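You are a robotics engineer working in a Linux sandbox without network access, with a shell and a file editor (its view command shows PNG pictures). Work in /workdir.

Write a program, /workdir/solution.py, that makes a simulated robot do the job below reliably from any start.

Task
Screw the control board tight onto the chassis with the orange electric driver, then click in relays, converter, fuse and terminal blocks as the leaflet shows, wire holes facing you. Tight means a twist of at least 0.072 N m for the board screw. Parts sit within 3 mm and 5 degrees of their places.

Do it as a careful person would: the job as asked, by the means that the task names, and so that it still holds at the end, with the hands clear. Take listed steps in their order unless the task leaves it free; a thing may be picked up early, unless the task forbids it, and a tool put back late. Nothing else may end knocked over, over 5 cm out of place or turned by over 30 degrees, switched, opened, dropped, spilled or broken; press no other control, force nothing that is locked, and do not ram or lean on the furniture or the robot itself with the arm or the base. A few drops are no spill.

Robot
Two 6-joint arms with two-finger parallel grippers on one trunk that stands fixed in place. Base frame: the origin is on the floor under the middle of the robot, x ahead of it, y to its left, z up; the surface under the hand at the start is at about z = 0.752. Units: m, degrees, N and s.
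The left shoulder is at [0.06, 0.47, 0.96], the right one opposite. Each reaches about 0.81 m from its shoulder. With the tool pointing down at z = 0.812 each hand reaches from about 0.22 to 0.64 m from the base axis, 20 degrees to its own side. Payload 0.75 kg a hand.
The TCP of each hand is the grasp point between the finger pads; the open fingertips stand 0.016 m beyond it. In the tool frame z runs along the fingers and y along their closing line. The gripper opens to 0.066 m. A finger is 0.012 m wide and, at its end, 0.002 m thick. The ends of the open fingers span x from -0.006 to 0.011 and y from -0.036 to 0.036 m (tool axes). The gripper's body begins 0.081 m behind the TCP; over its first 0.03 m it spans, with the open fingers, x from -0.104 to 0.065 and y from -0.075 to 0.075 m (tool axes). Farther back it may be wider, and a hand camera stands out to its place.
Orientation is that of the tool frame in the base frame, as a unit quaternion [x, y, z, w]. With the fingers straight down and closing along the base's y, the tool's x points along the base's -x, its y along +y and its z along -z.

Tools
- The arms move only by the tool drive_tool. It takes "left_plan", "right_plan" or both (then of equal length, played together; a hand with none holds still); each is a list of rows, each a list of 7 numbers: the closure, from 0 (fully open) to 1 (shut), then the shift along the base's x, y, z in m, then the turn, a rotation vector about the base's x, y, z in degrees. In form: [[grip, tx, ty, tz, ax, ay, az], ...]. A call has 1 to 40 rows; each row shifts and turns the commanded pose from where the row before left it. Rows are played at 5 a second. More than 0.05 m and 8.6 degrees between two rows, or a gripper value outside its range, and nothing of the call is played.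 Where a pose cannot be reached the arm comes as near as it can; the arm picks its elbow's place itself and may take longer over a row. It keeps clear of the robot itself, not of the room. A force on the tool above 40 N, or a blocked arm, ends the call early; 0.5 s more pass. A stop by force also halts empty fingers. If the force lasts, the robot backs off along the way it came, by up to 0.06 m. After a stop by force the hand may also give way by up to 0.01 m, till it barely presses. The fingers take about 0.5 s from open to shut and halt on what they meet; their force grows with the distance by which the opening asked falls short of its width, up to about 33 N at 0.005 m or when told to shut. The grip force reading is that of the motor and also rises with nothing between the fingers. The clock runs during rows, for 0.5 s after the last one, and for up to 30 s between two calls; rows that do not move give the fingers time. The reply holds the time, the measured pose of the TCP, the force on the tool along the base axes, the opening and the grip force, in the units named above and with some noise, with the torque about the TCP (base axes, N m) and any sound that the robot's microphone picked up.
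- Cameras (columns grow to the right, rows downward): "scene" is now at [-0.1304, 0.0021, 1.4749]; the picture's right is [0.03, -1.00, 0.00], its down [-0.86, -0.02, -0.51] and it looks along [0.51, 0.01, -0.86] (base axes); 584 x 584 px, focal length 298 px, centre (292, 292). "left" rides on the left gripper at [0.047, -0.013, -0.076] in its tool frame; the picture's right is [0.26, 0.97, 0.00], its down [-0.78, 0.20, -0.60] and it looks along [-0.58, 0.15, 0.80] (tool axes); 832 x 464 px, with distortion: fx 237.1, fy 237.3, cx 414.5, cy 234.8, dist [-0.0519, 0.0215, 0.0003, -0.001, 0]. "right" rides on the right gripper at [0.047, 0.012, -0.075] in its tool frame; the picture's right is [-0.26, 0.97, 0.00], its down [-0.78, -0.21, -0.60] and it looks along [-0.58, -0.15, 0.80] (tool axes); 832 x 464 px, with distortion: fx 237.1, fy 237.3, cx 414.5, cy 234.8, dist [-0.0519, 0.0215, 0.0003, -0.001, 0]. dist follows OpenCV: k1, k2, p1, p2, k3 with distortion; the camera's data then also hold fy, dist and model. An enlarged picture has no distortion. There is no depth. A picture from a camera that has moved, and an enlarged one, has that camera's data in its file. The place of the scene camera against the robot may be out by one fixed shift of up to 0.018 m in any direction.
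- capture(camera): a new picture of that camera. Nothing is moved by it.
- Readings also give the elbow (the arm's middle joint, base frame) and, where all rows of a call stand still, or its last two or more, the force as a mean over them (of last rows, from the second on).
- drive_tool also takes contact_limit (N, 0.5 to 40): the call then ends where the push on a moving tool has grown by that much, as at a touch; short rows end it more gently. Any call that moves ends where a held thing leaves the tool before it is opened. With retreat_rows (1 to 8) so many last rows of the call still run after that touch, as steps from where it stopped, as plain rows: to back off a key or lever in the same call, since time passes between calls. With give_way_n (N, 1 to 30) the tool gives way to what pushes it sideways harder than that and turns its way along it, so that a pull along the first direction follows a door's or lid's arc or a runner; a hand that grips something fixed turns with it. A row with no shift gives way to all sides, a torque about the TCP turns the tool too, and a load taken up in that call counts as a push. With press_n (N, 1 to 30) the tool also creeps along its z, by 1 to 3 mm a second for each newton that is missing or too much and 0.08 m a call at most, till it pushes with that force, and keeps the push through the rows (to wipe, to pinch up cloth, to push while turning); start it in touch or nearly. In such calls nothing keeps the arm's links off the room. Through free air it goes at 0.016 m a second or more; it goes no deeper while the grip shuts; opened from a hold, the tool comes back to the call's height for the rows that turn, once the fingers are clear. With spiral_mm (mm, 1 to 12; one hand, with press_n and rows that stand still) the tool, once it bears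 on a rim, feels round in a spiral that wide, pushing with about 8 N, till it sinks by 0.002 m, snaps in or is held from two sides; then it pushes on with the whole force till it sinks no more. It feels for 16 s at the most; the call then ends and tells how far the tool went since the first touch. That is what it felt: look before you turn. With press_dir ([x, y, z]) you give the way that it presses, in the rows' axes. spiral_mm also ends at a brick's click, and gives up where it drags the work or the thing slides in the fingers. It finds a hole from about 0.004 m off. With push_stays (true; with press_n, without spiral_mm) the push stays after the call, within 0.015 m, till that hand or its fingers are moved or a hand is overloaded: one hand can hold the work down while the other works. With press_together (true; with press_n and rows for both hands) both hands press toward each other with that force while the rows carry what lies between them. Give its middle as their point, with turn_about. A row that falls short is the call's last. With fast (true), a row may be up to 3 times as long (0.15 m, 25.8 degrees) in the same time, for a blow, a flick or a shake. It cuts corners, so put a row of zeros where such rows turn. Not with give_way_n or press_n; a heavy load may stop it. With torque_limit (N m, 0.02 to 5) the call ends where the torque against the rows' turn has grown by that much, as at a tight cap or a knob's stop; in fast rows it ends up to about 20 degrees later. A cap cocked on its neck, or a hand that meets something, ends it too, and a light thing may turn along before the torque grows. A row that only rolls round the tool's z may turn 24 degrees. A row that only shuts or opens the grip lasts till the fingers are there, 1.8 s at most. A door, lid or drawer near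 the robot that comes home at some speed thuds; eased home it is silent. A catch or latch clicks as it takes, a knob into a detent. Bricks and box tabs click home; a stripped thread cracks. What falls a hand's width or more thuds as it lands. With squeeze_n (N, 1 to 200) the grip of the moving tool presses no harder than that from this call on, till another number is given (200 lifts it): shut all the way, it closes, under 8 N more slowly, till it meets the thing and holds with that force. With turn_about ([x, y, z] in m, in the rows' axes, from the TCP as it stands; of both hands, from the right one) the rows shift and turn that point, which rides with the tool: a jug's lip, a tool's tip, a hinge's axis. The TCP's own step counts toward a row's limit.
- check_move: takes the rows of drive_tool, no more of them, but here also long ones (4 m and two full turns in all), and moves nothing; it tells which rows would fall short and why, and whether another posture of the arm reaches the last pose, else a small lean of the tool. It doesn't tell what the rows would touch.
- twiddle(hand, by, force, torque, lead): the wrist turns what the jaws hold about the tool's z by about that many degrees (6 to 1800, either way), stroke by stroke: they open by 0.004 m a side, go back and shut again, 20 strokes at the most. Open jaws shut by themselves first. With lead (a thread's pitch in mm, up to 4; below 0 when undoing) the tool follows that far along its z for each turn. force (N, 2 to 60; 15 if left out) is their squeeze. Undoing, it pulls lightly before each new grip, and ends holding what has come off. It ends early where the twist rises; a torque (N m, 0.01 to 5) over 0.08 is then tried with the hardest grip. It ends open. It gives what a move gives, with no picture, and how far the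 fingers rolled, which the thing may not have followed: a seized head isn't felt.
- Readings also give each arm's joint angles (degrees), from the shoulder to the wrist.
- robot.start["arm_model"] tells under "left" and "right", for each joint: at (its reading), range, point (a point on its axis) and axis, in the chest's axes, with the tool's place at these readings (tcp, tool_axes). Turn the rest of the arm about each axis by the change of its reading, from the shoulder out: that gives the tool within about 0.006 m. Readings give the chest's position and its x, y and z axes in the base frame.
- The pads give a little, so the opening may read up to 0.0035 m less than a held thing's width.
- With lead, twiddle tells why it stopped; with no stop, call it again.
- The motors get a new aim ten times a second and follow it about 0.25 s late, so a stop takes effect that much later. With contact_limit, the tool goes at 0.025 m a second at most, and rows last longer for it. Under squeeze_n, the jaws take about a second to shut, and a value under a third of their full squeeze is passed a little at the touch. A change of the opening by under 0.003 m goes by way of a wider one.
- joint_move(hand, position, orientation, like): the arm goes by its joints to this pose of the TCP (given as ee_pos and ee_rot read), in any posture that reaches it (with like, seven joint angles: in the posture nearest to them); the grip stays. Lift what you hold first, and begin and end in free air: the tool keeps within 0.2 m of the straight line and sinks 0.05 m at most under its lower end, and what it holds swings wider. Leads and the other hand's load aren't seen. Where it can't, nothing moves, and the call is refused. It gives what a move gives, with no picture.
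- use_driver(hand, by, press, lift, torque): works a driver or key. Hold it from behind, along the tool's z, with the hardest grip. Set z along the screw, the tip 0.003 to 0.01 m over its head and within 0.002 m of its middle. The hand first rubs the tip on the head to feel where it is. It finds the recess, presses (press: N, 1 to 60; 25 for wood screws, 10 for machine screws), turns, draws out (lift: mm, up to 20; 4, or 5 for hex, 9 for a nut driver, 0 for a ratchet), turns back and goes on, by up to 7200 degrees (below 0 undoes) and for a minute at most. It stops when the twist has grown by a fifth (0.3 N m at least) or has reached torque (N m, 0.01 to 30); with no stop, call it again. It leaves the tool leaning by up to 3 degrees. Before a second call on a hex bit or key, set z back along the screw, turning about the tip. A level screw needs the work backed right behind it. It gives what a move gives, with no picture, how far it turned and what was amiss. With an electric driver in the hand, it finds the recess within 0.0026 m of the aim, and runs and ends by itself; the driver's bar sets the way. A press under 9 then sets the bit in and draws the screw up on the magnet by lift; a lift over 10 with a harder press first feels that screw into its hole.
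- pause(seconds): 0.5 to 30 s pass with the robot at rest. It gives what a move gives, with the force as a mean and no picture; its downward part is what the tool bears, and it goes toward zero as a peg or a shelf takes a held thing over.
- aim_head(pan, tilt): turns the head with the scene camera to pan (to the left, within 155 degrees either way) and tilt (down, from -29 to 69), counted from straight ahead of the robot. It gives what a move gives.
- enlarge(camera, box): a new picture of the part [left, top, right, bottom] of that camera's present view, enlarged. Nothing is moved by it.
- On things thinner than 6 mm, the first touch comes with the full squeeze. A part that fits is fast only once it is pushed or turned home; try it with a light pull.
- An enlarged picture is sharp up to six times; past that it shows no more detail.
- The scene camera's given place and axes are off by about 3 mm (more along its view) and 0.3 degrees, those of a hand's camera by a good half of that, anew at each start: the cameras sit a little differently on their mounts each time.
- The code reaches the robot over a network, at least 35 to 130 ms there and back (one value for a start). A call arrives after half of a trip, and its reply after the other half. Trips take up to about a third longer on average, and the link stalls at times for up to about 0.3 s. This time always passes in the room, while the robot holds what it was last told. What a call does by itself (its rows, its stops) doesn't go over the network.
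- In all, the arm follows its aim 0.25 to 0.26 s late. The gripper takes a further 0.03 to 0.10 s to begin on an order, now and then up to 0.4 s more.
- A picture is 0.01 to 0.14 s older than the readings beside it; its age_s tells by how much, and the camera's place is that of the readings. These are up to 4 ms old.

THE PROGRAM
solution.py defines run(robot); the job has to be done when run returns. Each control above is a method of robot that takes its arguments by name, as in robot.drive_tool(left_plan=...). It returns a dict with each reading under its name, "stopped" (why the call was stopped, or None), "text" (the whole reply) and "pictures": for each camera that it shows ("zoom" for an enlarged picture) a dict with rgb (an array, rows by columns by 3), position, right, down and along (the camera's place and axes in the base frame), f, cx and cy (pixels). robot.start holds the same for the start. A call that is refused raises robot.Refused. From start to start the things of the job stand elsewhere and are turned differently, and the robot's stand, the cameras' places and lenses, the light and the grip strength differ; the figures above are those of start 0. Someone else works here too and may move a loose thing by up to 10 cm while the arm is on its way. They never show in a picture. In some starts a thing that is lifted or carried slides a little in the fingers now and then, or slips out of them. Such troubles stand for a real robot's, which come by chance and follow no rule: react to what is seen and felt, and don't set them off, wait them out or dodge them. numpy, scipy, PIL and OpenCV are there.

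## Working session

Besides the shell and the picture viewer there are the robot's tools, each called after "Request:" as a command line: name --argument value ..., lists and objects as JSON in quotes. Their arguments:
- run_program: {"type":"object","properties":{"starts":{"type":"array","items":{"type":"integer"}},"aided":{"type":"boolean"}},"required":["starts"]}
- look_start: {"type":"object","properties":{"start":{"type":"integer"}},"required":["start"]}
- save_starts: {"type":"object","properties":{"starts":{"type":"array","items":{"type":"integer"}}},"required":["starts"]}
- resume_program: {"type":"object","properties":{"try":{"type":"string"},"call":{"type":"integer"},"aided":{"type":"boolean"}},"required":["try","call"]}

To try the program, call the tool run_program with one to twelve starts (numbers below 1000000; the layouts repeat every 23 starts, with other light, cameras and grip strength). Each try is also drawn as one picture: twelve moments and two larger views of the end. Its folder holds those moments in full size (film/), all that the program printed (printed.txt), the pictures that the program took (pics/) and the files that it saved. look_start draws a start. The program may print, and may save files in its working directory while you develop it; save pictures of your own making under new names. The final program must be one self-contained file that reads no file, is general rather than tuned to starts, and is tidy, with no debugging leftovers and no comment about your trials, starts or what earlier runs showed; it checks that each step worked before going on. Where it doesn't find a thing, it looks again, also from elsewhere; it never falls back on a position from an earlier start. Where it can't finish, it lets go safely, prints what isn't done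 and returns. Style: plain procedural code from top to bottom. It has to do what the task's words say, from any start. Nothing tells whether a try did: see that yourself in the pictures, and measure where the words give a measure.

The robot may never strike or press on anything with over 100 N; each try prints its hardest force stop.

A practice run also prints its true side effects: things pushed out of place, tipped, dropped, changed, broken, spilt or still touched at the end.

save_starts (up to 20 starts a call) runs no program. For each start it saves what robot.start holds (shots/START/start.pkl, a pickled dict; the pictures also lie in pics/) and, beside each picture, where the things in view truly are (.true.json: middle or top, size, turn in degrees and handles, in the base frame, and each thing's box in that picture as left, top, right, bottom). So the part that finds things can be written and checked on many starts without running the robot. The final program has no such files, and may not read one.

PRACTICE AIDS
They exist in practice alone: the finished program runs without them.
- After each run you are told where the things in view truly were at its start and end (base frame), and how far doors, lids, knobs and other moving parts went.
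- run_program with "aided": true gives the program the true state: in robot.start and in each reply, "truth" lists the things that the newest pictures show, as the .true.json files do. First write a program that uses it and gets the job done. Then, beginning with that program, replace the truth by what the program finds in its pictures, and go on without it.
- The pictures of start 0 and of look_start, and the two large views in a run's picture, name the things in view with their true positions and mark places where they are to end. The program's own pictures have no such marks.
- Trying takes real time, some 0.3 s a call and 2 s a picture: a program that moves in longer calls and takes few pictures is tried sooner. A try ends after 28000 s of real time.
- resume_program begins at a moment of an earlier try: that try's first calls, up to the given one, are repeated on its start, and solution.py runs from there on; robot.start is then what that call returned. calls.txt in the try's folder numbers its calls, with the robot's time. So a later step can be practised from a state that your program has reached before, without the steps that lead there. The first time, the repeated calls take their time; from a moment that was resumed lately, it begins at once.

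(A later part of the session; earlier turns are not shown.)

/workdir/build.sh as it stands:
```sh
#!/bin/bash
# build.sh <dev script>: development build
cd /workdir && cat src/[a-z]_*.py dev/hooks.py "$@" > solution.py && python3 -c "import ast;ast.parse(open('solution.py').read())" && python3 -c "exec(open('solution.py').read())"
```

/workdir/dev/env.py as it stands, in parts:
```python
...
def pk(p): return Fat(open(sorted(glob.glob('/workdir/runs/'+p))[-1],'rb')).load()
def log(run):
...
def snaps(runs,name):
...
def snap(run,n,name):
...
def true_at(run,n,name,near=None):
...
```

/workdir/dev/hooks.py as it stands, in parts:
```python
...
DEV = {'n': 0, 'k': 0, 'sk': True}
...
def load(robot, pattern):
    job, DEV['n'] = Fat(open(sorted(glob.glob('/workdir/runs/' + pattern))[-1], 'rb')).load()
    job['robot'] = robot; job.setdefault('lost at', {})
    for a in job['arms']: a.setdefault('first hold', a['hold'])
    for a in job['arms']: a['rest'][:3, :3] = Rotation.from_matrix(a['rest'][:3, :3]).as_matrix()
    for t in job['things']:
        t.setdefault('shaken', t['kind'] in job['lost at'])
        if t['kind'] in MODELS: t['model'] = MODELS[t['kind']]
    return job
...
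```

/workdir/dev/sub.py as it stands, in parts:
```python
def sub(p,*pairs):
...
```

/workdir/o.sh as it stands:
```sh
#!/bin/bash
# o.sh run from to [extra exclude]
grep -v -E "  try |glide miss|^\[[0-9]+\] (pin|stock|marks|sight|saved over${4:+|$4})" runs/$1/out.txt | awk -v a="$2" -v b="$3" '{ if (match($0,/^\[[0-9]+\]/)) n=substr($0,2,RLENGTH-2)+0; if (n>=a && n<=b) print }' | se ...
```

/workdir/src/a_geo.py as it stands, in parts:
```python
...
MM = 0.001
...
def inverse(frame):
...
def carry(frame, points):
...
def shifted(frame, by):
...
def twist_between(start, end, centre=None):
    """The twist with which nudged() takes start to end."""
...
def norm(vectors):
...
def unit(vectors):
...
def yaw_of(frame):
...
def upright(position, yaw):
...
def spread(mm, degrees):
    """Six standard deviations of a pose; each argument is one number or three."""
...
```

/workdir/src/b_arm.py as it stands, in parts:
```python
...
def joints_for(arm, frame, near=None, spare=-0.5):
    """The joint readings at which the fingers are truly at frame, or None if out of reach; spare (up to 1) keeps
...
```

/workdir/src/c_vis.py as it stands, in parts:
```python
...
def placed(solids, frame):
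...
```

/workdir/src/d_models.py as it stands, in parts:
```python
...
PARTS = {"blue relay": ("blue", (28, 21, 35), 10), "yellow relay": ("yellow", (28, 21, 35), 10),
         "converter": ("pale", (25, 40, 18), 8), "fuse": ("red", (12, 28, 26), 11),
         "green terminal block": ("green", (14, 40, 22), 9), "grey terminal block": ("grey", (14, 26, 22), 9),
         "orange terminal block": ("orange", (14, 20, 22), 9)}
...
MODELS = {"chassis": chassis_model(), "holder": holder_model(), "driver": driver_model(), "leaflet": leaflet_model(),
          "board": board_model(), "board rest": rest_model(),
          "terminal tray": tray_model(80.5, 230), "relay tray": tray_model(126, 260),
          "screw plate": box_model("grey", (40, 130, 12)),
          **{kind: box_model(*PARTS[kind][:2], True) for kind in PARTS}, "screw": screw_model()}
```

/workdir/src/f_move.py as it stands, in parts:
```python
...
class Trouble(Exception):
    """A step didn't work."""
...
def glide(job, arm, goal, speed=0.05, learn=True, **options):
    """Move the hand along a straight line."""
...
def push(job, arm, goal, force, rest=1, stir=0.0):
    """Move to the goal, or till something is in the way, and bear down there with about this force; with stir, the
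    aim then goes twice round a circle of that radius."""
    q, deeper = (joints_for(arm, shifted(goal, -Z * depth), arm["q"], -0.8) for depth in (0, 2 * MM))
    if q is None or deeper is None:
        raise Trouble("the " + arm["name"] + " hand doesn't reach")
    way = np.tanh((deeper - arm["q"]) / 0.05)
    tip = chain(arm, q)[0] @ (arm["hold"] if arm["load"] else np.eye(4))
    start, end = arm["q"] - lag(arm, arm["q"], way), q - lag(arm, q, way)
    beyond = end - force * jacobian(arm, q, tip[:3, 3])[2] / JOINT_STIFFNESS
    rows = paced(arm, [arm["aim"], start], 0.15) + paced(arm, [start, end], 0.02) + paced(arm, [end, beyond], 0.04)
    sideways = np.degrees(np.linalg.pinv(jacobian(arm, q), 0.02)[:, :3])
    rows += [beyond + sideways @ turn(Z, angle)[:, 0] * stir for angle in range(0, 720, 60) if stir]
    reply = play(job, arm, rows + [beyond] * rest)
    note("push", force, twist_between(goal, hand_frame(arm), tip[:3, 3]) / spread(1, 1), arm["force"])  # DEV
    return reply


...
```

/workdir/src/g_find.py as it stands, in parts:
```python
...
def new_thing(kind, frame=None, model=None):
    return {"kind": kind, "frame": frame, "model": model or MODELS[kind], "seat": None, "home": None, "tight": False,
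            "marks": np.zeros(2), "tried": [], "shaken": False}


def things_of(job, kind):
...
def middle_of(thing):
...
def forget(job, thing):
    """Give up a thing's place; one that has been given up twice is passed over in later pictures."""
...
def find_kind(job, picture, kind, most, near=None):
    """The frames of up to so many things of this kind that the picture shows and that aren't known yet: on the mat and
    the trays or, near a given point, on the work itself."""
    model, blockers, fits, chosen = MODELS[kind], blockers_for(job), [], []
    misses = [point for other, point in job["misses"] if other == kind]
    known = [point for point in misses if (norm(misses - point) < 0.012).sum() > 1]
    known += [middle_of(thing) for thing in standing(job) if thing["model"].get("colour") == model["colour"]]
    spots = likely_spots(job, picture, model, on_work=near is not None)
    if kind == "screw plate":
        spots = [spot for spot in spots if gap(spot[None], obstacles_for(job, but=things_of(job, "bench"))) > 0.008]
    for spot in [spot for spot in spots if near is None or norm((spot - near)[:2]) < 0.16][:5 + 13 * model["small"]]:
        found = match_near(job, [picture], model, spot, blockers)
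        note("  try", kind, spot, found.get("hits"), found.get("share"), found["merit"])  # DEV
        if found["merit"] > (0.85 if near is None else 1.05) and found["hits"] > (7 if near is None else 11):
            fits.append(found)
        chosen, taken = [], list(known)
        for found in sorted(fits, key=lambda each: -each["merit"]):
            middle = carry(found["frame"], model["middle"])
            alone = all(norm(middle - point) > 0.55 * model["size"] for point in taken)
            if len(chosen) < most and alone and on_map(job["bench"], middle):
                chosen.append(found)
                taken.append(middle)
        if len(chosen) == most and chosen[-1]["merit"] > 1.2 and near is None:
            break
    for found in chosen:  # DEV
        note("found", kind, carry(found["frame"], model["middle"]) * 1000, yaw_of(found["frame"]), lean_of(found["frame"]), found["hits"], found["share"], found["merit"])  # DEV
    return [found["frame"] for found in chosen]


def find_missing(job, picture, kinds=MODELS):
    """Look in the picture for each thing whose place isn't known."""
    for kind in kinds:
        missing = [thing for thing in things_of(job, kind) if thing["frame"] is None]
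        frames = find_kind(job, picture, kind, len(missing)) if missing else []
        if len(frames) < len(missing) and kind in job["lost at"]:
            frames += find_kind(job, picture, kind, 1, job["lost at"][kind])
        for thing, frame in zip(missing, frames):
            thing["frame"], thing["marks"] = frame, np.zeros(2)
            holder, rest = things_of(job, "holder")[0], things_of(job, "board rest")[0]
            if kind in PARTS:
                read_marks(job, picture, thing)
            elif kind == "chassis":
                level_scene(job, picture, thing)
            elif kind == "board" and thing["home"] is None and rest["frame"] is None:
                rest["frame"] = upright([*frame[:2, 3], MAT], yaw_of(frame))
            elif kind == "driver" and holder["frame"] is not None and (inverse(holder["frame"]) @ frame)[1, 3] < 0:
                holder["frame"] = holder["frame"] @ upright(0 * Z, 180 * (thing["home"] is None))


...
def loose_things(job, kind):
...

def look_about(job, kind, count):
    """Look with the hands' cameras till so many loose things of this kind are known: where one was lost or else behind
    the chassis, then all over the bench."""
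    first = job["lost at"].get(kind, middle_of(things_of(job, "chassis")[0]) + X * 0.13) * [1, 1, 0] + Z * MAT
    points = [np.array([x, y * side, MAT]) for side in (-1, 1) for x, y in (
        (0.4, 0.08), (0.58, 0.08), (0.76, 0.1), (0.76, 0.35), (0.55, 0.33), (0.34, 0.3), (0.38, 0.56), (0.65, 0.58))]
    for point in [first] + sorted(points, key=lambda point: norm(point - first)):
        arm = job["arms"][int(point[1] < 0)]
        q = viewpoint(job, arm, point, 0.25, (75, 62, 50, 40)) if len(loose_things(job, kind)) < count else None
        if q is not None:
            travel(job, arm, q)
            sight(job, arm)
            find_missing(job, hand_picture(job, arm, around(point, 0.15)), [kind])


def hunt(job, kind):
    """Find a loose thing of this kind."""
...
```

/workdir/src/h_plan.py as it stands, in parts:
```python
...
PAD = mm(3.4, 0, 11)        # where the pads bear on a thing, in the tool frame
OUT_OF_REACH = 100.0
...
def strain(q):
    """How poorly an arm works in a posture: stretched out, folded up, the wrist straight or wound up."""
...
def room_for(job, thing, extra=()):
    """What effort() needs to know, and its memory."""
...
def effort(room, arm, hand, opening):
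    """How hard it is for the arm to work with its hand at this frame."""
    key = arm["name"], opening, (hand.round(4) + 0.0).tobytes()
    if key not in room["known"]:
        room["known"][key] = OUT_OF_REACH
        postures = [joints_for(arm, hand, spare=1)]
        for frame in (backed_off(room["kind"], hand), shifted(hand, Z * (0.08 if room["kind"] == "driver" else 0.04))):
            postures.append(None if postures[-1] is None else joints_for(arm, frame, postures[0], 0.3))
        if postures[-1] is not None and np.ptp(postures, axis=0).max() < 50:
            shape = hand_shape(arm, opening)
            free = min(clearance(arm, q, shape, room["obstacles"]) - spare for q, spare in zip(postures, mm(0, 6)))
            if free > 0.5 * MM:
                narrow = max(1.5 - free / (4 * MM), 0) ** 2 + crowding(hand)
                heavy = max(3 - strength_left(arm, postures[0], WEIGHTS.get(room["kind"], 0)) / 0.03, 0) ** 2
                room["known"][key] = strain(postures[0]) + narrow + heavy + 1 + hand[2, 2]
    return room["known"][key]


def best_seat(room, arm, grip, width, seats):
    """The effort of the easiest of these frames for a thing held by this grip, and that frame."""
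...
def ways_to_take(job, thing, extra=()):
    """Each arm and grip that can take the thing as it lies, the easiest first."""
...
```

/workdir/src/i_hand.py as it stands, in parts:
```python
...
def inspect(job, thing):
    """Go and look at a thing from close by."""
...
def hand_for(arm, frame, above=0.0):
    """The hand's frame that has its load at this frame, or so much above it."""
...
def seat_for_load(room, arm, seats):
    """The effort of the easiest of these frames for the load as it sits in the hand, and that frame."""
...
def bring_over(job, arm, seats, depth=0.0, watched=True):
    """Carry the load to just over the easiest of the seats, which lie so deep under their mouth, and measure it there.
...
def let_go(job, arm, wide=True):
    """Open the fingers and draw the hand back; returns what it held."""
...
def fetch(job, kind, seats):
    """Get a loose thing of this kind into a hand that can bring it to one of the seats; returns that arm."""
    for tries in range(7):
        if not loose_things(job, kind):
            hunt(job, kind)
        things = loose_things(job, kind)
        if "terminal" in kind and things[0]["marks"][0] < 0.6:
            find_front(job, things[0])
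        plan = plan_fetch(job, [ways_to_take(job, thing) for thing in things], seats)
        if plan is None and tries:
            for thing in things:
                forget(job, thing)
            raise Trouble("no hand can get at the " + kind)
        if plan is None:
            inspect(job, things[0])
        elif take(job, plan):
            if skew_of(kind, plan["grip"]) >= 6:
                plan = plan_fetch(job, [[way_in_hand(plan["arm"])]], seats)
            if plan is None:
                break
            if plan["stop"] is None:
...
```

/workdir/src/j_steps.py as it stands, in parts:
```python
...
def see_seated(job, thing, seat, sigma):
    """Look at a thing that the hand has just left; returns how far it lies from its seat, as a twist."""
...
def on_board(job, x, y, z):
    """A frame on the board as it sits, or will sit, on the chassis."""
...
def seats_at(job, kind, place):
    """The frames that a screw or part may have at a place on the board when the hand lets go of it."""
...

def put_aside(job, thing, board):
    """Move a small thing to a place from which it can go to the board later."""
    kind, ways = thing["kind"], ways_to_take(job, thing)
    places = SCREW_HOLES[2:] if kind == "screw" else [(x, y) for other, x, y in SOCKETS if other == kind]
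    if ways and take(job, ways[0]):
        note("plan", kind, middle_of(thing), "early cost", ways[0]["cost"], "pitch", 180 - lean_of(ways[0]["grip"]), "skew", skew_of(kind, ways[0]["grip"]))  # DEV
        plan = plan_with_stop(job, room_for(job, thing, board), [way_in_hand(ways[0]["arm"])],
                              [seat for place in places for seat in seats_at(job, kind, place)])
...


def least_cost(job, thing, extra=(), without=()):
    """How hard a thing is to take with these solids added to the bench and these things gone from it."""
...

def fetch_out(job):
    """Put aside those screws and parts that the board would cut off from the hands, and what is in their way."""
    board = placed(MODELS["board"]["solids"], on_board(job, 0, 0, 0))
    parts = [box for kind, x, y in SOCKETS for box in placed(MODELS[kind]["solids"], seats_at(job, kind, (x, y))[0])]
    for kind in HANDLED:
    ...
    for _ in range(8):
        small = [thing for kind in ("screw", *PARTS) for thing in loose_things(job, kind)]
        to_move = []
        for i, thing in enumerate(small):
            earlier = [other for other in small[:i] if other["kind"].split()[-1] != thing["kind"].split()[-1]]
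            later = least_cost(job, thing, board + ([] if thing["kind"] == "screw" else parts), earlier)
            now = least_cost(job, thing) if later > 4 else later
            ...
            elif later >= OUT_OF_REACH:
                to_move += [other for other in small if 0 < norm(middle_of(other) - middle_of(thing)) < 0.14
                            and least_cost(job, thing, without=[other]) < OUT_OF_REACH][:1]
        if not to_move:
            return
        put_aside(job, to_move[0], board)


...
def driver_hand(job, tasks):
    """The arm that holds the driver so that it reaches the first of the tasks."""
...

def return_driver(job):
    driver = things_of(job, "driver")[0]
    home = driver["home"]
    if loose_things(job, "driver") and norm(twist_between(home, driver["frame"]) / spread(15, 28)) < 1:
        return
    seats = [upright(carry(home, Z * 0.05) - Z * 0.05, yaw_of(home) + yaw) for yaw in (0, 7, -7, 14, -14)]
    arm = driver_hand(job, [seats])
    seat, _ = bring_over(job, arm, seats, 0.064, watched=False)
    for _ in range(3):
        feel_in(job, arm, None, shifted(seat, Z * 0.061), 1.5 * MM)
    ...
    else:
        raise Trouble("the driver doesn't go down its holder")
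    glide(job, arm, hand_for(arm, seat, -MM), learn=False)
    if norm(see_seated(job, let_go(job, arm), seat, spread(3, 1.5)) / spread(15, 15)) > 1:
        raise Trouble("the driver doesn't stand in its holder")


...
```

```bash
cd /workdir && grep -n "While" runs/031_start117/out.txt; n=$(grep -n "While" runs/031_start117/out.txt | head -1 | cut -d: -f1); sed -n "$((n-28)),$((n+3))p" runs/031_start117/out.txt | grep -v "sight\|pin " | sed -E 's/\[ +/[/g; s/ +/ /g' | cut -c1-170; cat src/b_arm.py | sed -n 1,100p
```

```text
212:While trying to set a screw at (-63, 100): the right hand doesn't reach
[120] dab 0 [0. 0.] [-0.56 -0.24 -2.13]
[121] push 1.5 [0.43 3.13 4.62 0.95 -0.28 0.1 ] [-1. -4.1 2.9]
[121] deeper [0.19 3.11 0.51]
[122] glide miss [0.13 1.75 3.14 0.45 -0.2 0.19] [2. 6.7 -2.3]
[123] settle miss [-0.61 -1.03 -2.4 -0.28 0.3 0.1 ] [1.2 3.3 0.3]
[124] settle miss [0.59 -0.86 -2.04 -0.09 -0.13 -0.03] [1.1 4.8 -0.7]
[125] settle miss [0.48 -0.43 -0.92 -0. -0.25 -0.01] [-0.8 -4.8 -0.7]
[126] push 1.2 [0.63 0.29 2.01 0.11 -0.13 -0.11] [-3.5 -7.1 2.5]
[126] dab 1 [0.45 0.11] [1.07 0.39 0.51]
[127] glide miss [0.33 -0.72 -2.97 -0.43 0.12 -0.01] [2.5 7.5 -2.3]
[130] load 53 0.654 [0.17 -0.08 -0.09 0.01 -0.14 0.19] tip [0.15 -0.03 -0.05]
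[131] glide miss [0.4 0.71 1.4 0.28 -0.06 0.02] [-1.8 -3.3 0.8]
[132] push 1.2 [0.03 0.23 -0.34 0.14 -0.2 -0.05] [0.6 1.7 0.8]
[132] dab 2 [-0.14 -0.07] [-0.1 0.17 -1.83]
[133] push 1.5 [-0.93 0.41 3.71 0.13 0.09 0.13] [-3. -7.9 1.3]
[133] deeper [-0.97 0.53 -0.32]
[134] glide miss [-1.18 -0.75 -2.91 -0.08 0.19 0.29] [1.4 4.9 -2.2]
[135] settle miss [-0.39 -0.93 1.64 -0.4 -0.03 -0.16] [-2.8 -6.4 0.9]
[136] push 1.2 [-0.01 1.71 4.16 0.38 -0.11 -0.06] [-2.9 -6.4 0.9]
[136] dab 3 [0.11 -0.34] [0.09 1.39 2.61]
[137] glide miss [-0.54 0.49 -0.58 -0.04 0.09 -0.03] [2.2 9.2 -2.2]
[138] push 1.2 [-0.74 0.24 -1.04 0.13 -0.17 0.23] [0.2 -0.1 1.7]
[138] dab 4 [0.15 -1.06] [-0.53 -0.77 -2.53]
[139] push 1.5 [-0.63 -0.48 -0.85 -0.04 0.15 0.1 ] [0.4 1.7 1.2]
[139] deeper [-0.89 -0.85 -4.87]
While trying to set a screw at (-63, 100): the right hand doesn't reach
[139] saved trouble t=193 cpu=40
[140] glide miss [0.9 0.21 3.57 0.02 -0.29 -0.15] [2.9 8. -1.3]

# ------------------------------------------------------------------ the arms
# Joint vectors are in degrees: heading, shoulder, elbow, forearm roll, wrist pitch, wrist roll.

UPPER_ARM, FOREARM, HAND = np.array([0.06, 0, 0.3]), 0.3, 0.19975
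JOINT_LOW = np.array([-170, -60, 17, -170, -100, -172])
JOINT_HIGH = np.array([170, 69.7, 165, 170, 123, 172])
JOINT_SPARE = np.array([3, 1, 6, 5, 4, 5])          # what plans keep in hand
JOINT_RESERVE = np.array([4, 0.2, 4, 4, 2.5, 2.5])  # what is left beyond the limits above
JOINT_STIFFNESS = np.radians([60, 300, 230, 80, 120, 20])       # N m for each degree
# How a hand truly lies against its readings: base twist, joint offsets, sag under gravity, tool twist.
ERROR_SIGMA = np.r_[spread(9, 0.4), np.radians([0.6, 1, 1, 2, 2, 3]), np.radians([1, 1.5, 0.6, 0.6]), spread(3, 0.7)]


def new_arm(name, side, start):
    return {"name": name, "side": side, "signs": np.array([-side, 1, 1, -side, 1, -side]),
            "shoulder": np.round(np.add(start["chest position"], start["arm_model"][name]["point"][1]), 3),
            "error": np.zeros(len(ERROR_SIGMA)), "doubt": np.diag(ERROR_SIGMA ** 2), "rest": np.eye(4),
            "bias": np.zeros((2, 6)), "aim": None, "in step": False, "grip": 0.0, "gains": None,
            "load": None, "hold": np.eye(4), "width": 0.0}


def chain(arm, q):
    """The tool frame, the six joint axes and a point on each of them."""
    waist = turn(Z, q[0])
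    fore = waist @ turn(Y, q[1] + q[2])
    rolled = fore @ turn(Z, q[3])
    tool = rolled @ turn(Y, q[4]) @ turn(Z, q[5])
    elbow = arm["shoulder"] + waist @ turn(Y, q[1]) @ UPPER_ARM
    wrist = elbow + fore[:, 2] * FOREARM
    axes = np.array([Z, waist[:, 1], waist[:, 1], fore[:, 2], rolled[:, 1], tool[:, 2]])
    points = np.array([arm["shoulder"], arm["shoulder"], elbow, wrist, wrist, wrist])
    return pose(wrist + tool[:, 2] * HAND, tool), axes, points


def jacobian(arm, q, point=None):
    """Twist of a point on the hand for each radian of each joint."""
    tool, axes, points = chain(arm, q)
    return np.c_[np.cross(axes, (tool[:3, 3] if point is None else point) - points), axes].T


def gravity_levers(arm, q):
    """A measure of the arm's own weight on each joint."""
    tool, axes, points = chain(arm, q)
    elbow, wrist = points[2], points[3]
    levers = wrist + 0.09 * tool[:3, 2] - points
    levers[:3] += 0.8 * ((elbow + wrist) / 2 - points[:3])
    levers[1] += 0.6 * (elbow - points[1])
    return (levers[:, 0] * axes[:, 1] - levers[:, 1] * axes[:, 0]) * [0, 1, 1, 10, 10, 0]


def bent(arm, q):
    error = arm["error"]
    return np.degrees(error[6:12] + np.r_[0, error[12:16], 0] * gravity_levers(arm, q))


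def error_frames(arm):
    error = arm["error"]
    return nudged(np.eye(4), error[:6], arm["shoulder"]), nudged(np.eye(4), error[16:]) @ arm["rest"]


def hand_frame(arm, q=None):
    """Where the fingers truly are at these joint readings."""
    q = arm["q"] if q is None else q
    base, tool = error_frames(arm)
    return base @ chain(arm, q + bent(arm, q))[0] @ tool


def ideal_joints(arm, tool, near):
    wrist = tool[:3, 3] - tool[:3, 2] * HAND - arm["shoulder"]
    upper = norm(UPPER_ARM)
    fold = (wrist @ wrist - upper ** 2 - FOREARM ** 2) / (2 * upper * FOREARM)
    if abs(fold) > 1:
        return None
    fold, crook = np.arccos(fold), np.arctan2(UPPER_ARM[0], UPPER_ARM[2])
    rise = np.arctan2(norm(wrist[:2]), wrist[2]) - np.arctan2(FOREARM * np.sin(fold), upper + FOREARM * np.cos(fold))
    q = np.degrees([np.arctan2(wrist[1], wrist[0]), rise - crook, fold + crook])
    m = (turn(Z, q[0]) @ turn(Y, q[1] + q[2])).T @ tool[:3, :3]
    end = np.degrees([np.arctan2(m[1, 2], m[0, 2]), np.arccos(np.clip(m[2, 2], -1, 1)), np.arctan2(m[2, 1], -m[2, 0])])
    flipped = wrap(end * [1, -1, 1] + [180, 0, 180])
    roll = 0 if near is None else near[3]
    return np.r_[q, end if abs(end[0] - roll) <= abs(flipped[0] - roll) else flipped]


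def joints_for(arm, frame, near=None, spare=-0.5):
    """The joint readings at which the fingers are truly at frame, or None if out of reach; spare (up to 1) keeps
    some of each joint's range in hand."""
    base, tool = error_frames(arm)
    q = ideal_joints(arm, inverse(base) @ frame @ inverse(tool), near)
    if q is None:
        return None
    q = q - bent(arm, q - bent(arm, q))
    return q if np.all(np.minimum(q - JOINT_LOW, JOINT_HIGH - q) > spare * JOINT_SPARE) else None


def error_slope(arm):
    """The hand's twist for a change of each number of the arm's error."""
    frame, moves = hand_frame(arm), jacobian(arm, arm["q"])
    base = np.eye(6)
    base[:3, 3:] = np.cross(np.eye(3), frame[:3, 3] - arm["shoulder"]).T
```

```bash
cd /workdir && grep "plan screw\|STEP [5-8]" runs/031_start117/out.txt | cut -c1-170; python3 - <<'E'
exec(open('/workdir/dev/env.py').read())
L={l[0]:l for l in log('031_start117')}
for n in (119,120,121,132,133,136,138,139): print(n,L[n][3]['right_joint angles'],L[n][3]['right_ee_pos'])
job=pk('031_start117/job_0139_trouble.pkl');a=job['arms'][1];print(a['q'],a['aim'],a['bias'],strain(a['q']))
E
```

```text
[70] STEP 5 set a screw at (63, 100)
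[70] plan screw [ 0.27 -0.02  0.75] left cost 0.01 pitch 0.0201 width 0.009 skew 0 stop None
[100] STEP 6 set a screw at (-63, 100)
[100] plan screw [ 0.58 -0.07  0.75] right cost 2.67 pitch 45 width 0.009 skew 0 stop None
[163] plan screw [ 0.28 -0.09  0.75] left cost 0.227 pitch 14.8 width 0.009 skew 0 stop None
[192] STEP 7 set a screw at (63, -100)
[192] plan screw [ 0.5  -0.23  0.75] right cost 0.49 pitch 22.5 width 0.009 skew 0 stop None
[222] STEP 8 set a screw at (-63, -100)
[222] plan screw [ 0.4  -0.28  0.75] right cost 2.4 pitch 14.5 width 0.009 skew 0 stop None
[226] plan screw [ 0.4  -0.28  0.75] right cost 2.38 pitch 14.5 width 0.009 skew 0 stop None
119 [67.7, 69.1, 0.0, 34.0, -11.4, 31.5, 13.9] [0.3586, 0.2039, 0.8056]
120 [67.7, 69.7, 0.0, 33.5, -11.3, 31.6, 13.6] [0.3583, 0.2036, 0.8014]
121 [67.7, 69.8, 0.0, 33.2, -11.3, 30.7, 13.9] [0.359, 0.2063, 0.8041]
132 [67.7, 69.9, 0.0, 33.1, -11.4, 31.6, 13.8] [0.3587, 0.204, 0.8018]
133 [67.7, 69.8, 0.0, 32.9, -10.8, 32.0, 13.2] [0.3582, 0.2045, 0.8033]
136 [67.7, 69.7, 0.0, 32.6, -11.1, 32.1, 13.5] [0.3591, 0.2053, 0.8062]
138 [67.6, 69.4, 0.0, 34.2, -11.2, 31.0, 13.4] [0.3584, 0.2032, 0.8011]
139 [67.6, 69.9, 0.0, 33.5, -10.9, 31.6, 13.3] [0.3582, 0.2032, 0.7987]Traceback (most recent call last):
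  File "<stdin>", line 4, in <module>
TypeError: tuple indices must be integers or slices, not str
```

```bash
cd /workdir && python3 - <<'E'
exec(open('/workdir/dev/env.py').read())
job,a,k=snap('031_start117',101,'take');plan=a[0];arm=plan['arm']
seats=seats_at(job,'screw',(-63,100));room=room_for(job,plan['thing'])
c,seat=best_seat(room,arm,plan['grip'],plan['width'],seats);print(c,joints_for(arm,seat@plan['grip']))
job,_=pk('031_start117/job_0139_trouble.pkl');a=job['arms'][1];print(a['q'],a['aim'],strain(a['q']),twist_between(inverse(plan['grip']),a['hold'],PAD)/spread(1,1))
E
./o.sh 031_start117 100 120 | head -30
python3 - <<'E'
exec(open('/workdir/dev/env.py').read())
import re
# shoulder angle at every push in recent runs
for run in sorted(os.path.basename(r) for r in glob.glob('/workdir/runs/03[01]*')):
    L={l[0]:l for l in log(run)};step=0;M={}
    for line in open('/workdir/runs/%s/out.txt'%run):
        m=re.match(r'\[(\d+)\] (STEP (\d+)|push)',line)
        if m and m[3]: step=int(m[3])
        elif m:
            l=L[int(m[1])];h=[k for k in l[2] if 'plan' in k]
            if h: M[step]=max(M.get(step,0),l[3][h[0][:-5]+'_joint angles'][1])
    print(run,{k:v for k,v in M.items() if v>66})
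E
```

```text
2.2221291835635326 [ 67.51  67.03  40.38 -11.31  25.66  15.32]
[ 67.64  69.85  33.49 -10.88  31.55  13.34] [ 67.71  69.74  32.27 -11.17  32.03  13.63] 3.5908929989727008 [ 2.39  0.13 -2.66 -0.86 -1.58  1.33]
[100] ring 1.72 -1.54 True
[100] ring 1.12 -0.807 True
[100] ring 1.28 -1.2 True
[100] saved step06 t=141 cpu=37
[100] STEP 6 set a screw at (-63, 100)
[100] plan screw [0.58 -0.07 0.75] right cost 2.67 pitch 45 width 0.009 skew 0 stop None
[104] close screw 58 79 1.69 [-0.92 0.06 -0.24 0.1 -0.15 3. ]
[106] near 124 0.689 0.719 [0.14 -0.19 0.43 -0.15 -0.59 -0.14]
[108] settle miss [0.79 0.09 0.13 0.21 0.09 0.07] [-2.2 -3.1 1.6]
[109] opening 8 9 [1.52 0.51 -0.64 -0.17 0.02 0.01]
[118] load 60 0.732 [0.68 0.18 -1.98 -0.87 -1.46 1.14] tip [0.37 0.63 -1.63]
[120] push 1.2 [-0.61 -0.27 -0.69 -0.16 -0.18 0.2 ] [-2.6 -5.1 1.3]
[120] dab 0 [0. 0.] [-0.56 -0.24 -2.13]
030_start73 {}
030_start75 {4: 67.0, 15: 66.6}
030_start77 {}
030_start80 {20: 67.0}
030_start81 {}
030_start84 {16: 67.4}
030_start85 {}
030_start87 {5: 68.5, 17: 67.9}
031_start101 {20: 66.6}
031_start102 {}
031_start105 {6: 66.2}
031_start106 {}
031_start111 {}
031_start112 {}
031_start115 {}
031_start117 {6: 69.9}
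031_start90 {}
031_start91 {}
031_start95 {16: 66.8}
031_start99 {}
```

```bash
cd /workdir && cat dev/sub.py && python3 - <<'E'
import sys
sys.path.insert(0,'dev')
from sub import *
sub('src/f_move.py','arm["q"], -0.8) for depth','arm["q"], -2) for depth')
sub('src/h_plan.py','''                room["known"][key] = strain(postures[0]) + narrow + heavy + 1 + hand[2, 2]
''','''                farther = joints_for(arm, shifted(hand, 4 * MM * unit(hand[:3, 3] - arm["shoulder"])), postures[0], 1)
                room["known"][key] = strain(postures[0]) + narrow + heavy + 2 * (farther is None) + 1 + hand[2, 2]
''')
sub('src/g_find.py','''"marks": np.zeros(2), "tried": [], "shaken": False}''','''"marks": np.zeros(2), "tried": [], "shaken": False, "faint": False}''',
'''    """The frames of up to so many things of this kind that the picture shows and that aren't known yet: on the mat and
    the trays or, near a given point, on the work itself."""''','''    """Fits of up to so many things of this kind that the picture shows and that aren't known yet: on the mat and the
    trays or, near a given point, on the work itself."""''',
'''    return [found["frame"] for found in chosen]
''','''    return chosen
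''',
'''        frames = find_kind(job, picture, kind, len(missing)) if missing else []
        if len(frames) < len(missing) and kind in job["lost at"]:
            frames += find_kind(job, picture, kind, 1, job["lost at"][kind])
        for thing, frame in zip(missing, frames):
            thing["frame"], thing["marks"] = frame, np.zeros(2)
''','''        fits = find_kind(job, picture, kind, len(missing)) if missing else []
        if len(fits) < len(missing) and kind in job["lost at"]:
            fits += find_kind(job, picture, kind, 1, job["lost at"][kind])
        for thing, found in zip(missing, fits):
            frame = found["frame"]
            thing.update(frame=frame, marks=np.zeros(2), faint=thing["model"]["small"] and found["merit"] < 1.1)
''',
'''def look_about(job, kind, count):
    """Look with the hands' cameras till so many loose things of this kind are known: where one was lost or else behind
    the chassis, then all over the bench."""
''','''def sure_things(job, kind):
    """The loose things of this kind, after a close look at those that were made out only faintly."""
    for thing in loose_things(job, kind):
        try:
            if thing["faint"]:
                thing["faint"] = False
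                inspect(job, thing)
        except Trouble:
            if thing["frame"] is not None:
                raise
    return loose_things(job, kind)


def look_about(job, kind, count):
    """Look with the hands' cameras till so many loose things of this kind are known: where one was lost or else behind
    the chassis, then all over the bench."""
''',
'''(75, 62, 50, 40)) if len(loose_things(job, kind)) < count else None''','''(75, 62, 50, 40)) if len(sure_things(job, kind)) < count else None''',
'''    if not loose_things(job, kind):
        job["misses"] = []''','''    if not sure_things(job, kind):
        job["misses"] = []''')
sub('src/i_hand.py','''        if not loose_things(job, kind):
            hunt(job, kind)
        things = loose_things(job, kind)
''','''        if not sure_things(job, kind):
            hunt(job, kind)
        things = loose_things(job, kind)
''','''        if plan is None and tries:
            for thing in things:
                forget(job, thing)
            raise Trouble("no hand can get at the " + kind)
        if plan is None:
            inspect(job, things[0])
''','''        if plan is None and not tries:
            inspect(job, things[0])
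        elif plan is None:
            neighbours = in_the_way(job, things[0])
            if not neighbours:
                for thing in things:
                    forget(job, thing)
                raise Trouble("no hand can get at the " + kind)
            put_aside(job, neighbours[0])
''')
sub('src/j_steps.py','''def put_aside(job, thing, board):
    """Move a small thing to a place from which it can go to the board later."""
    kind, ways = thing["kind"], ways_to_take(job, thing)
''','''def board_solids(job):
    return placed(MODELS["board"]["solids"], on_board(job, 0, 0, 0))


def put_aside(job, thing):
    """Move a small thing to a place from which it can go to the board later."""
    kind, ways = thing["kind"], ways_to_take(job, thing)
''','''room_for(job, thing, board), [way''','''room_for(job, thing, board_solids(job)), [way''',
'''def fetch_out(job):
    """Put aside those screws and parts that the board would cut off from the hands, and what is in their way."""
    board = placed(MODELS["board"]["solids"], on_board(job, 0, 0, 0))
''','''def small_things(job):
    """The loose screws and parts, in the order in which they are needed."""
    return [thing for kind in ("screw", *PARTS) for thing in loose_things(job, kind)]


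def in_the_way(job, thing):
    """The small things of which each alone keeps the hands from this one."""
    near = [other for other in small_things(job) if 0 < norm(middle_of(other) - middle_of(thing)) < 0.14]
    hemmed_in = least_cost(job, thing) >= OUT_OF_REACH
    return [other for other in near if hemmed_in and least_cost(job, thing, without=[other]) < OUT_OF_REACH]


def fetch_out(job):
    """Put aside those screws and parts that the board would cut off from the hands, and what is in their way."""
''','''        small = [thing for kind in ("screw", *PARTS) for thing in loose_things(job, kind)]
        to_move = []
''','''        small, to_move = small_things(job), []
''','''least_cost(job, thing, board + (''','''least_cost(job, thing, board_solids(job) + (''',
'''                to_move += [other for other in small if 0 < norm(middle_of(other) - middle_of(thing)) < 0.14
                            and least_cost(job, thing, without=[other]) < OUT_OF_REACH][:1]
''','''                to_move += in_the_way(job, thing)
''','''put_aside(job, to_move[0], board)''','''put_aside(job, to_move[0])''')
E
cat > /tmp/t.py <<'E'
exec(open('/workdir/dev/env.py').read())
for run in sorted(os.path.basename(r) for r in glob.glob('/workdir/runs/031*')):
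    for _,n in snaps(run,'see_seated'):
        job,a,k=snap(run,n,'see_seated')
        if a[0]['kind']!='driver': continue
        t=true_at(run,n+3,'electric')
        print(run,'seat yaw',yaw_of(a[1]).round(1),'home',yaw_of(a[0]['home']).round(1),'true',t['yaw'])
        for sg in (spread(3,(1.5,1.5,10)),):
            DEV['n']=n
            try: see_seated(job,a[0],a[1],sg)
            except Trouble as e: print(e)
E
python3 /tmp/t.py
```

```text
def sub(p,*pairs):
    s=open('/workdir/'+p).read()
    for a,b in zip(pairs[::2],pairs[1::2]):
        assert s.count(a)==1,(p,a,s.count(a))
        s=s.replace(a,b)
    open('/workdir/'+p,'w').write(s)
import re
def fn(p,name,text):
    """replace a whole top-level function"""
    s=open('/workdir/'+p).read()
    m=re.search(r'^def '+name+r'\(.*?(?=\n\n\n|\n*\Z)',s,re.S|re.M);assert m,name
    s=s[:m.start()]+text.strip('\n')+s[m.end():] if text else s[:m.start()].rstrip('\n')+s[m.end():]
    open('/workdir/'+p,'w').write(s)
031_start101 seat yaw 7.0 home -0.0 true -83.0
[392] pin 48 0.696 [ 0.03  0.04  0.07 -0.01  0.   -0.04]
[392] pin 0 0 [0. 0. 0. 0. 0. 0.]
[392] seated driver 230 0.935 [ 0.68 -1.4   0.59  0.19  0.47 -0.09]
031_start105 seat yaw 6.9 home -0.1 true -82.0
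[440] pin 11 0.611 [-0.18  0.04 -0.16 -0.02  0.02  0.02]
[440] pin 0 0 [0. 0. 0. 0. 0. 0.]
[440] seated driver 215 0.821 [ 0.17  1.43  1.12 -0.85 -0.13  0.06]
031_start106 seat yaw -13.1 home 0.9 true -102.0
[400] pin 45 0.849 [ 0.09 -0.04  0.08  0.01 -0.01 -0.01]
[400] pin 405 0.688 [ 0.01  0.02 -0.1  -0.1  -0.07  0.01]
[400] seated driver 291 0.898 [-1.44 -0.19 -0.65 -0.9  -1.02 -0.31]
031_start111 seat yaw 14.2 home 0.2 true -76.0
[393] pin 7 0.583 [-0.17 -0.81 -0.13 -0.09  0.04  0.03]
[393] pin 0 0 [0. 0. 0. 0. 0. 0.]
[393] seated driver 259 0.912 [-0.91  0.73 -0.26 -0.34 -0.24 -0.02]
031_start112 seat yaw 14.6 home 0.6 true -75.0
[381] pin 13 0.722 [-0.05 -0.07 -0.04 -0.01  0.    0.01]
[381] pin 0 0 [0. 0. 0. 0. 0. 0.]
[381] seated driver 242 0.861 [-2.82  0.9   0.17 -0.49 -0.8  -1.86]
031_start115 seat yaw 166.3 home -179.7 true -103.0
[364] pin 11 0.917 [-0.05 -0.12 -0.01 -0.02  0.01  0.01]
[364] pin 406 0.699 [-0.    0.22  0.17 -0.02 -0.07  0.03]
[364] seated driver 263 0.926 [ 0.61 -0.57 -0.51 -1.13 -0.16  0.04]
031_start117 seat yaw 4.6 home 4.6 true -69.0
[553] pin 29 0.659 [ 0.09 -0.08  0.07 -0.    0.   -0.  ]
[553] pin 0 0 [0. 0. 0. 0. 0. 0.]
[553] seated driver 218 0.757 [-0.92  0.1  -0.02 -0.27 -0.13 16.42]
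031_start90 seat yaw 14.1 home 0.1 true -60.0
[375] pin 8 0.889 [-0.05  0.05 -0.06 -0.    0.    0.  ]
[375] pin 0 0 [0. 0. 0. 0. 0. 0.]
[375] seated driver 253 0.951 [-1.77  1.55  0.9  -0.69 -0.78 16.  ]
031_start91 seat yaw 14.3 home 0.3 true -75.0
[391] pin 6 0.75 [-0.52 -0.04 -0.5  -0.06  0.05  0.05]
[391] pin 0 0 [0. 0. 0. 0. 0. 0.]
[391] seated driver 286 0.983 [-3.03  1.37 -0.21 -0.66 -1.59 -0.32]
031_start95 seat yaw 14.8 home 0.8 true -75.0
[371] pin 27 0.844 [ 0.1  -0.29  0.12 -0.01 -0.01  0.02]
[371] pin 0 0 [0. 0. 0. 0. 0. 0.]
[371] seated driver 271 0.982 [-2.85 -2.06 -0.07  0.89 -1.1   0.84]
031_start99 seat yaw -179.4 home -179.4 true -90.0
[411] pin 35 0.745 [ 0.01  0.22  0.04  0.    0.   -0.03]
[411] pin 0 0 [0. 0. 0. 0. 0. 0.]
[411] seated driver 195 0.98 [-2.21  0.88 -0.85 -0.7  -0.67 -1.36]
```

```bash
cd /workdir && python3 - <<'E'
import sys
sys.path.insert(0,'dev')
from sub import *
sub('src/j_steps.py','''def return_driver(job):
    driver = things_of(job, "driver")[0]
    home = driver["home"]
    if loose_things(job, "driver") and norm(twist_between(home, driver["frame"]) / spread(15, 28)) < 1:
        return
    seats = [upright(carry(home, Z * 0.05) - Z * 0.05, yaw_of(home) + yaw) for yaw in (0, 7, -7, 14, -14)]
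    arm = driver_hand(job, [seats])
    seat, _ = bring_over(job, arm, seats, 0.064, watched=False)
''','''def driver_is_home(job):
    return any(norm(twist_between(driver["home"], driver["frame"]) / spread(15, 24)) < 1
               for driver in loose_things(job, "driver"))


def return_driver(job):
    """Stand the driver in its holder as it stood, or turned as little as the arm allows."""
    if driver_is_home(job):
        return
    home = things_of(job, "driver")[0]["home"]
    seats = [upright(carry(home, Z * 0.05) - Z * 0.05, yaw_of(home) + yaw) for yaw in (0, 7, -7, 14, -14)]
    arm = driver_hand(job, [seats])
    easy = [seat for seat in seats if seat_for_load(room_for(job, arm["load"]), arm, [seat])[0] < 3]
    seat, _ = bring_over(job, arm, easy[:1] or seats, 0.064, watched=False)
''','''    glide(job, arm, hand_for(arm, seat, -MM), learn=False)
    if norm(see_seated(job, let_go(job, arm), seat, spread(3, 1.5)) / spread(15, 15)) > 1:
        raise Trouble("the driver doesn't stand in its holder")
''','''    # The tip mustn't be pressed on the holder's floor: that would run the motor.
    glide(job, arm, hand_for(arm, seat, 2 * MM), learn=False)
    see_seated(job, let_go(job, arm), seat, spread(3, (1.5, 1.5, 10)))
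    if not driver_is_home(job):
        raise Trouble("the driver doesn't stand in its holder")
''')
sub('dev/hooks.py',"t.setdefault('shaken', t['kind'] in job['lost at'])","t.setdefault('shaken', t['kind'] in job['lost at']); t.setdefault('faint', False)")
E
./build.sh dev/full.py
```

```text
(no output)
```

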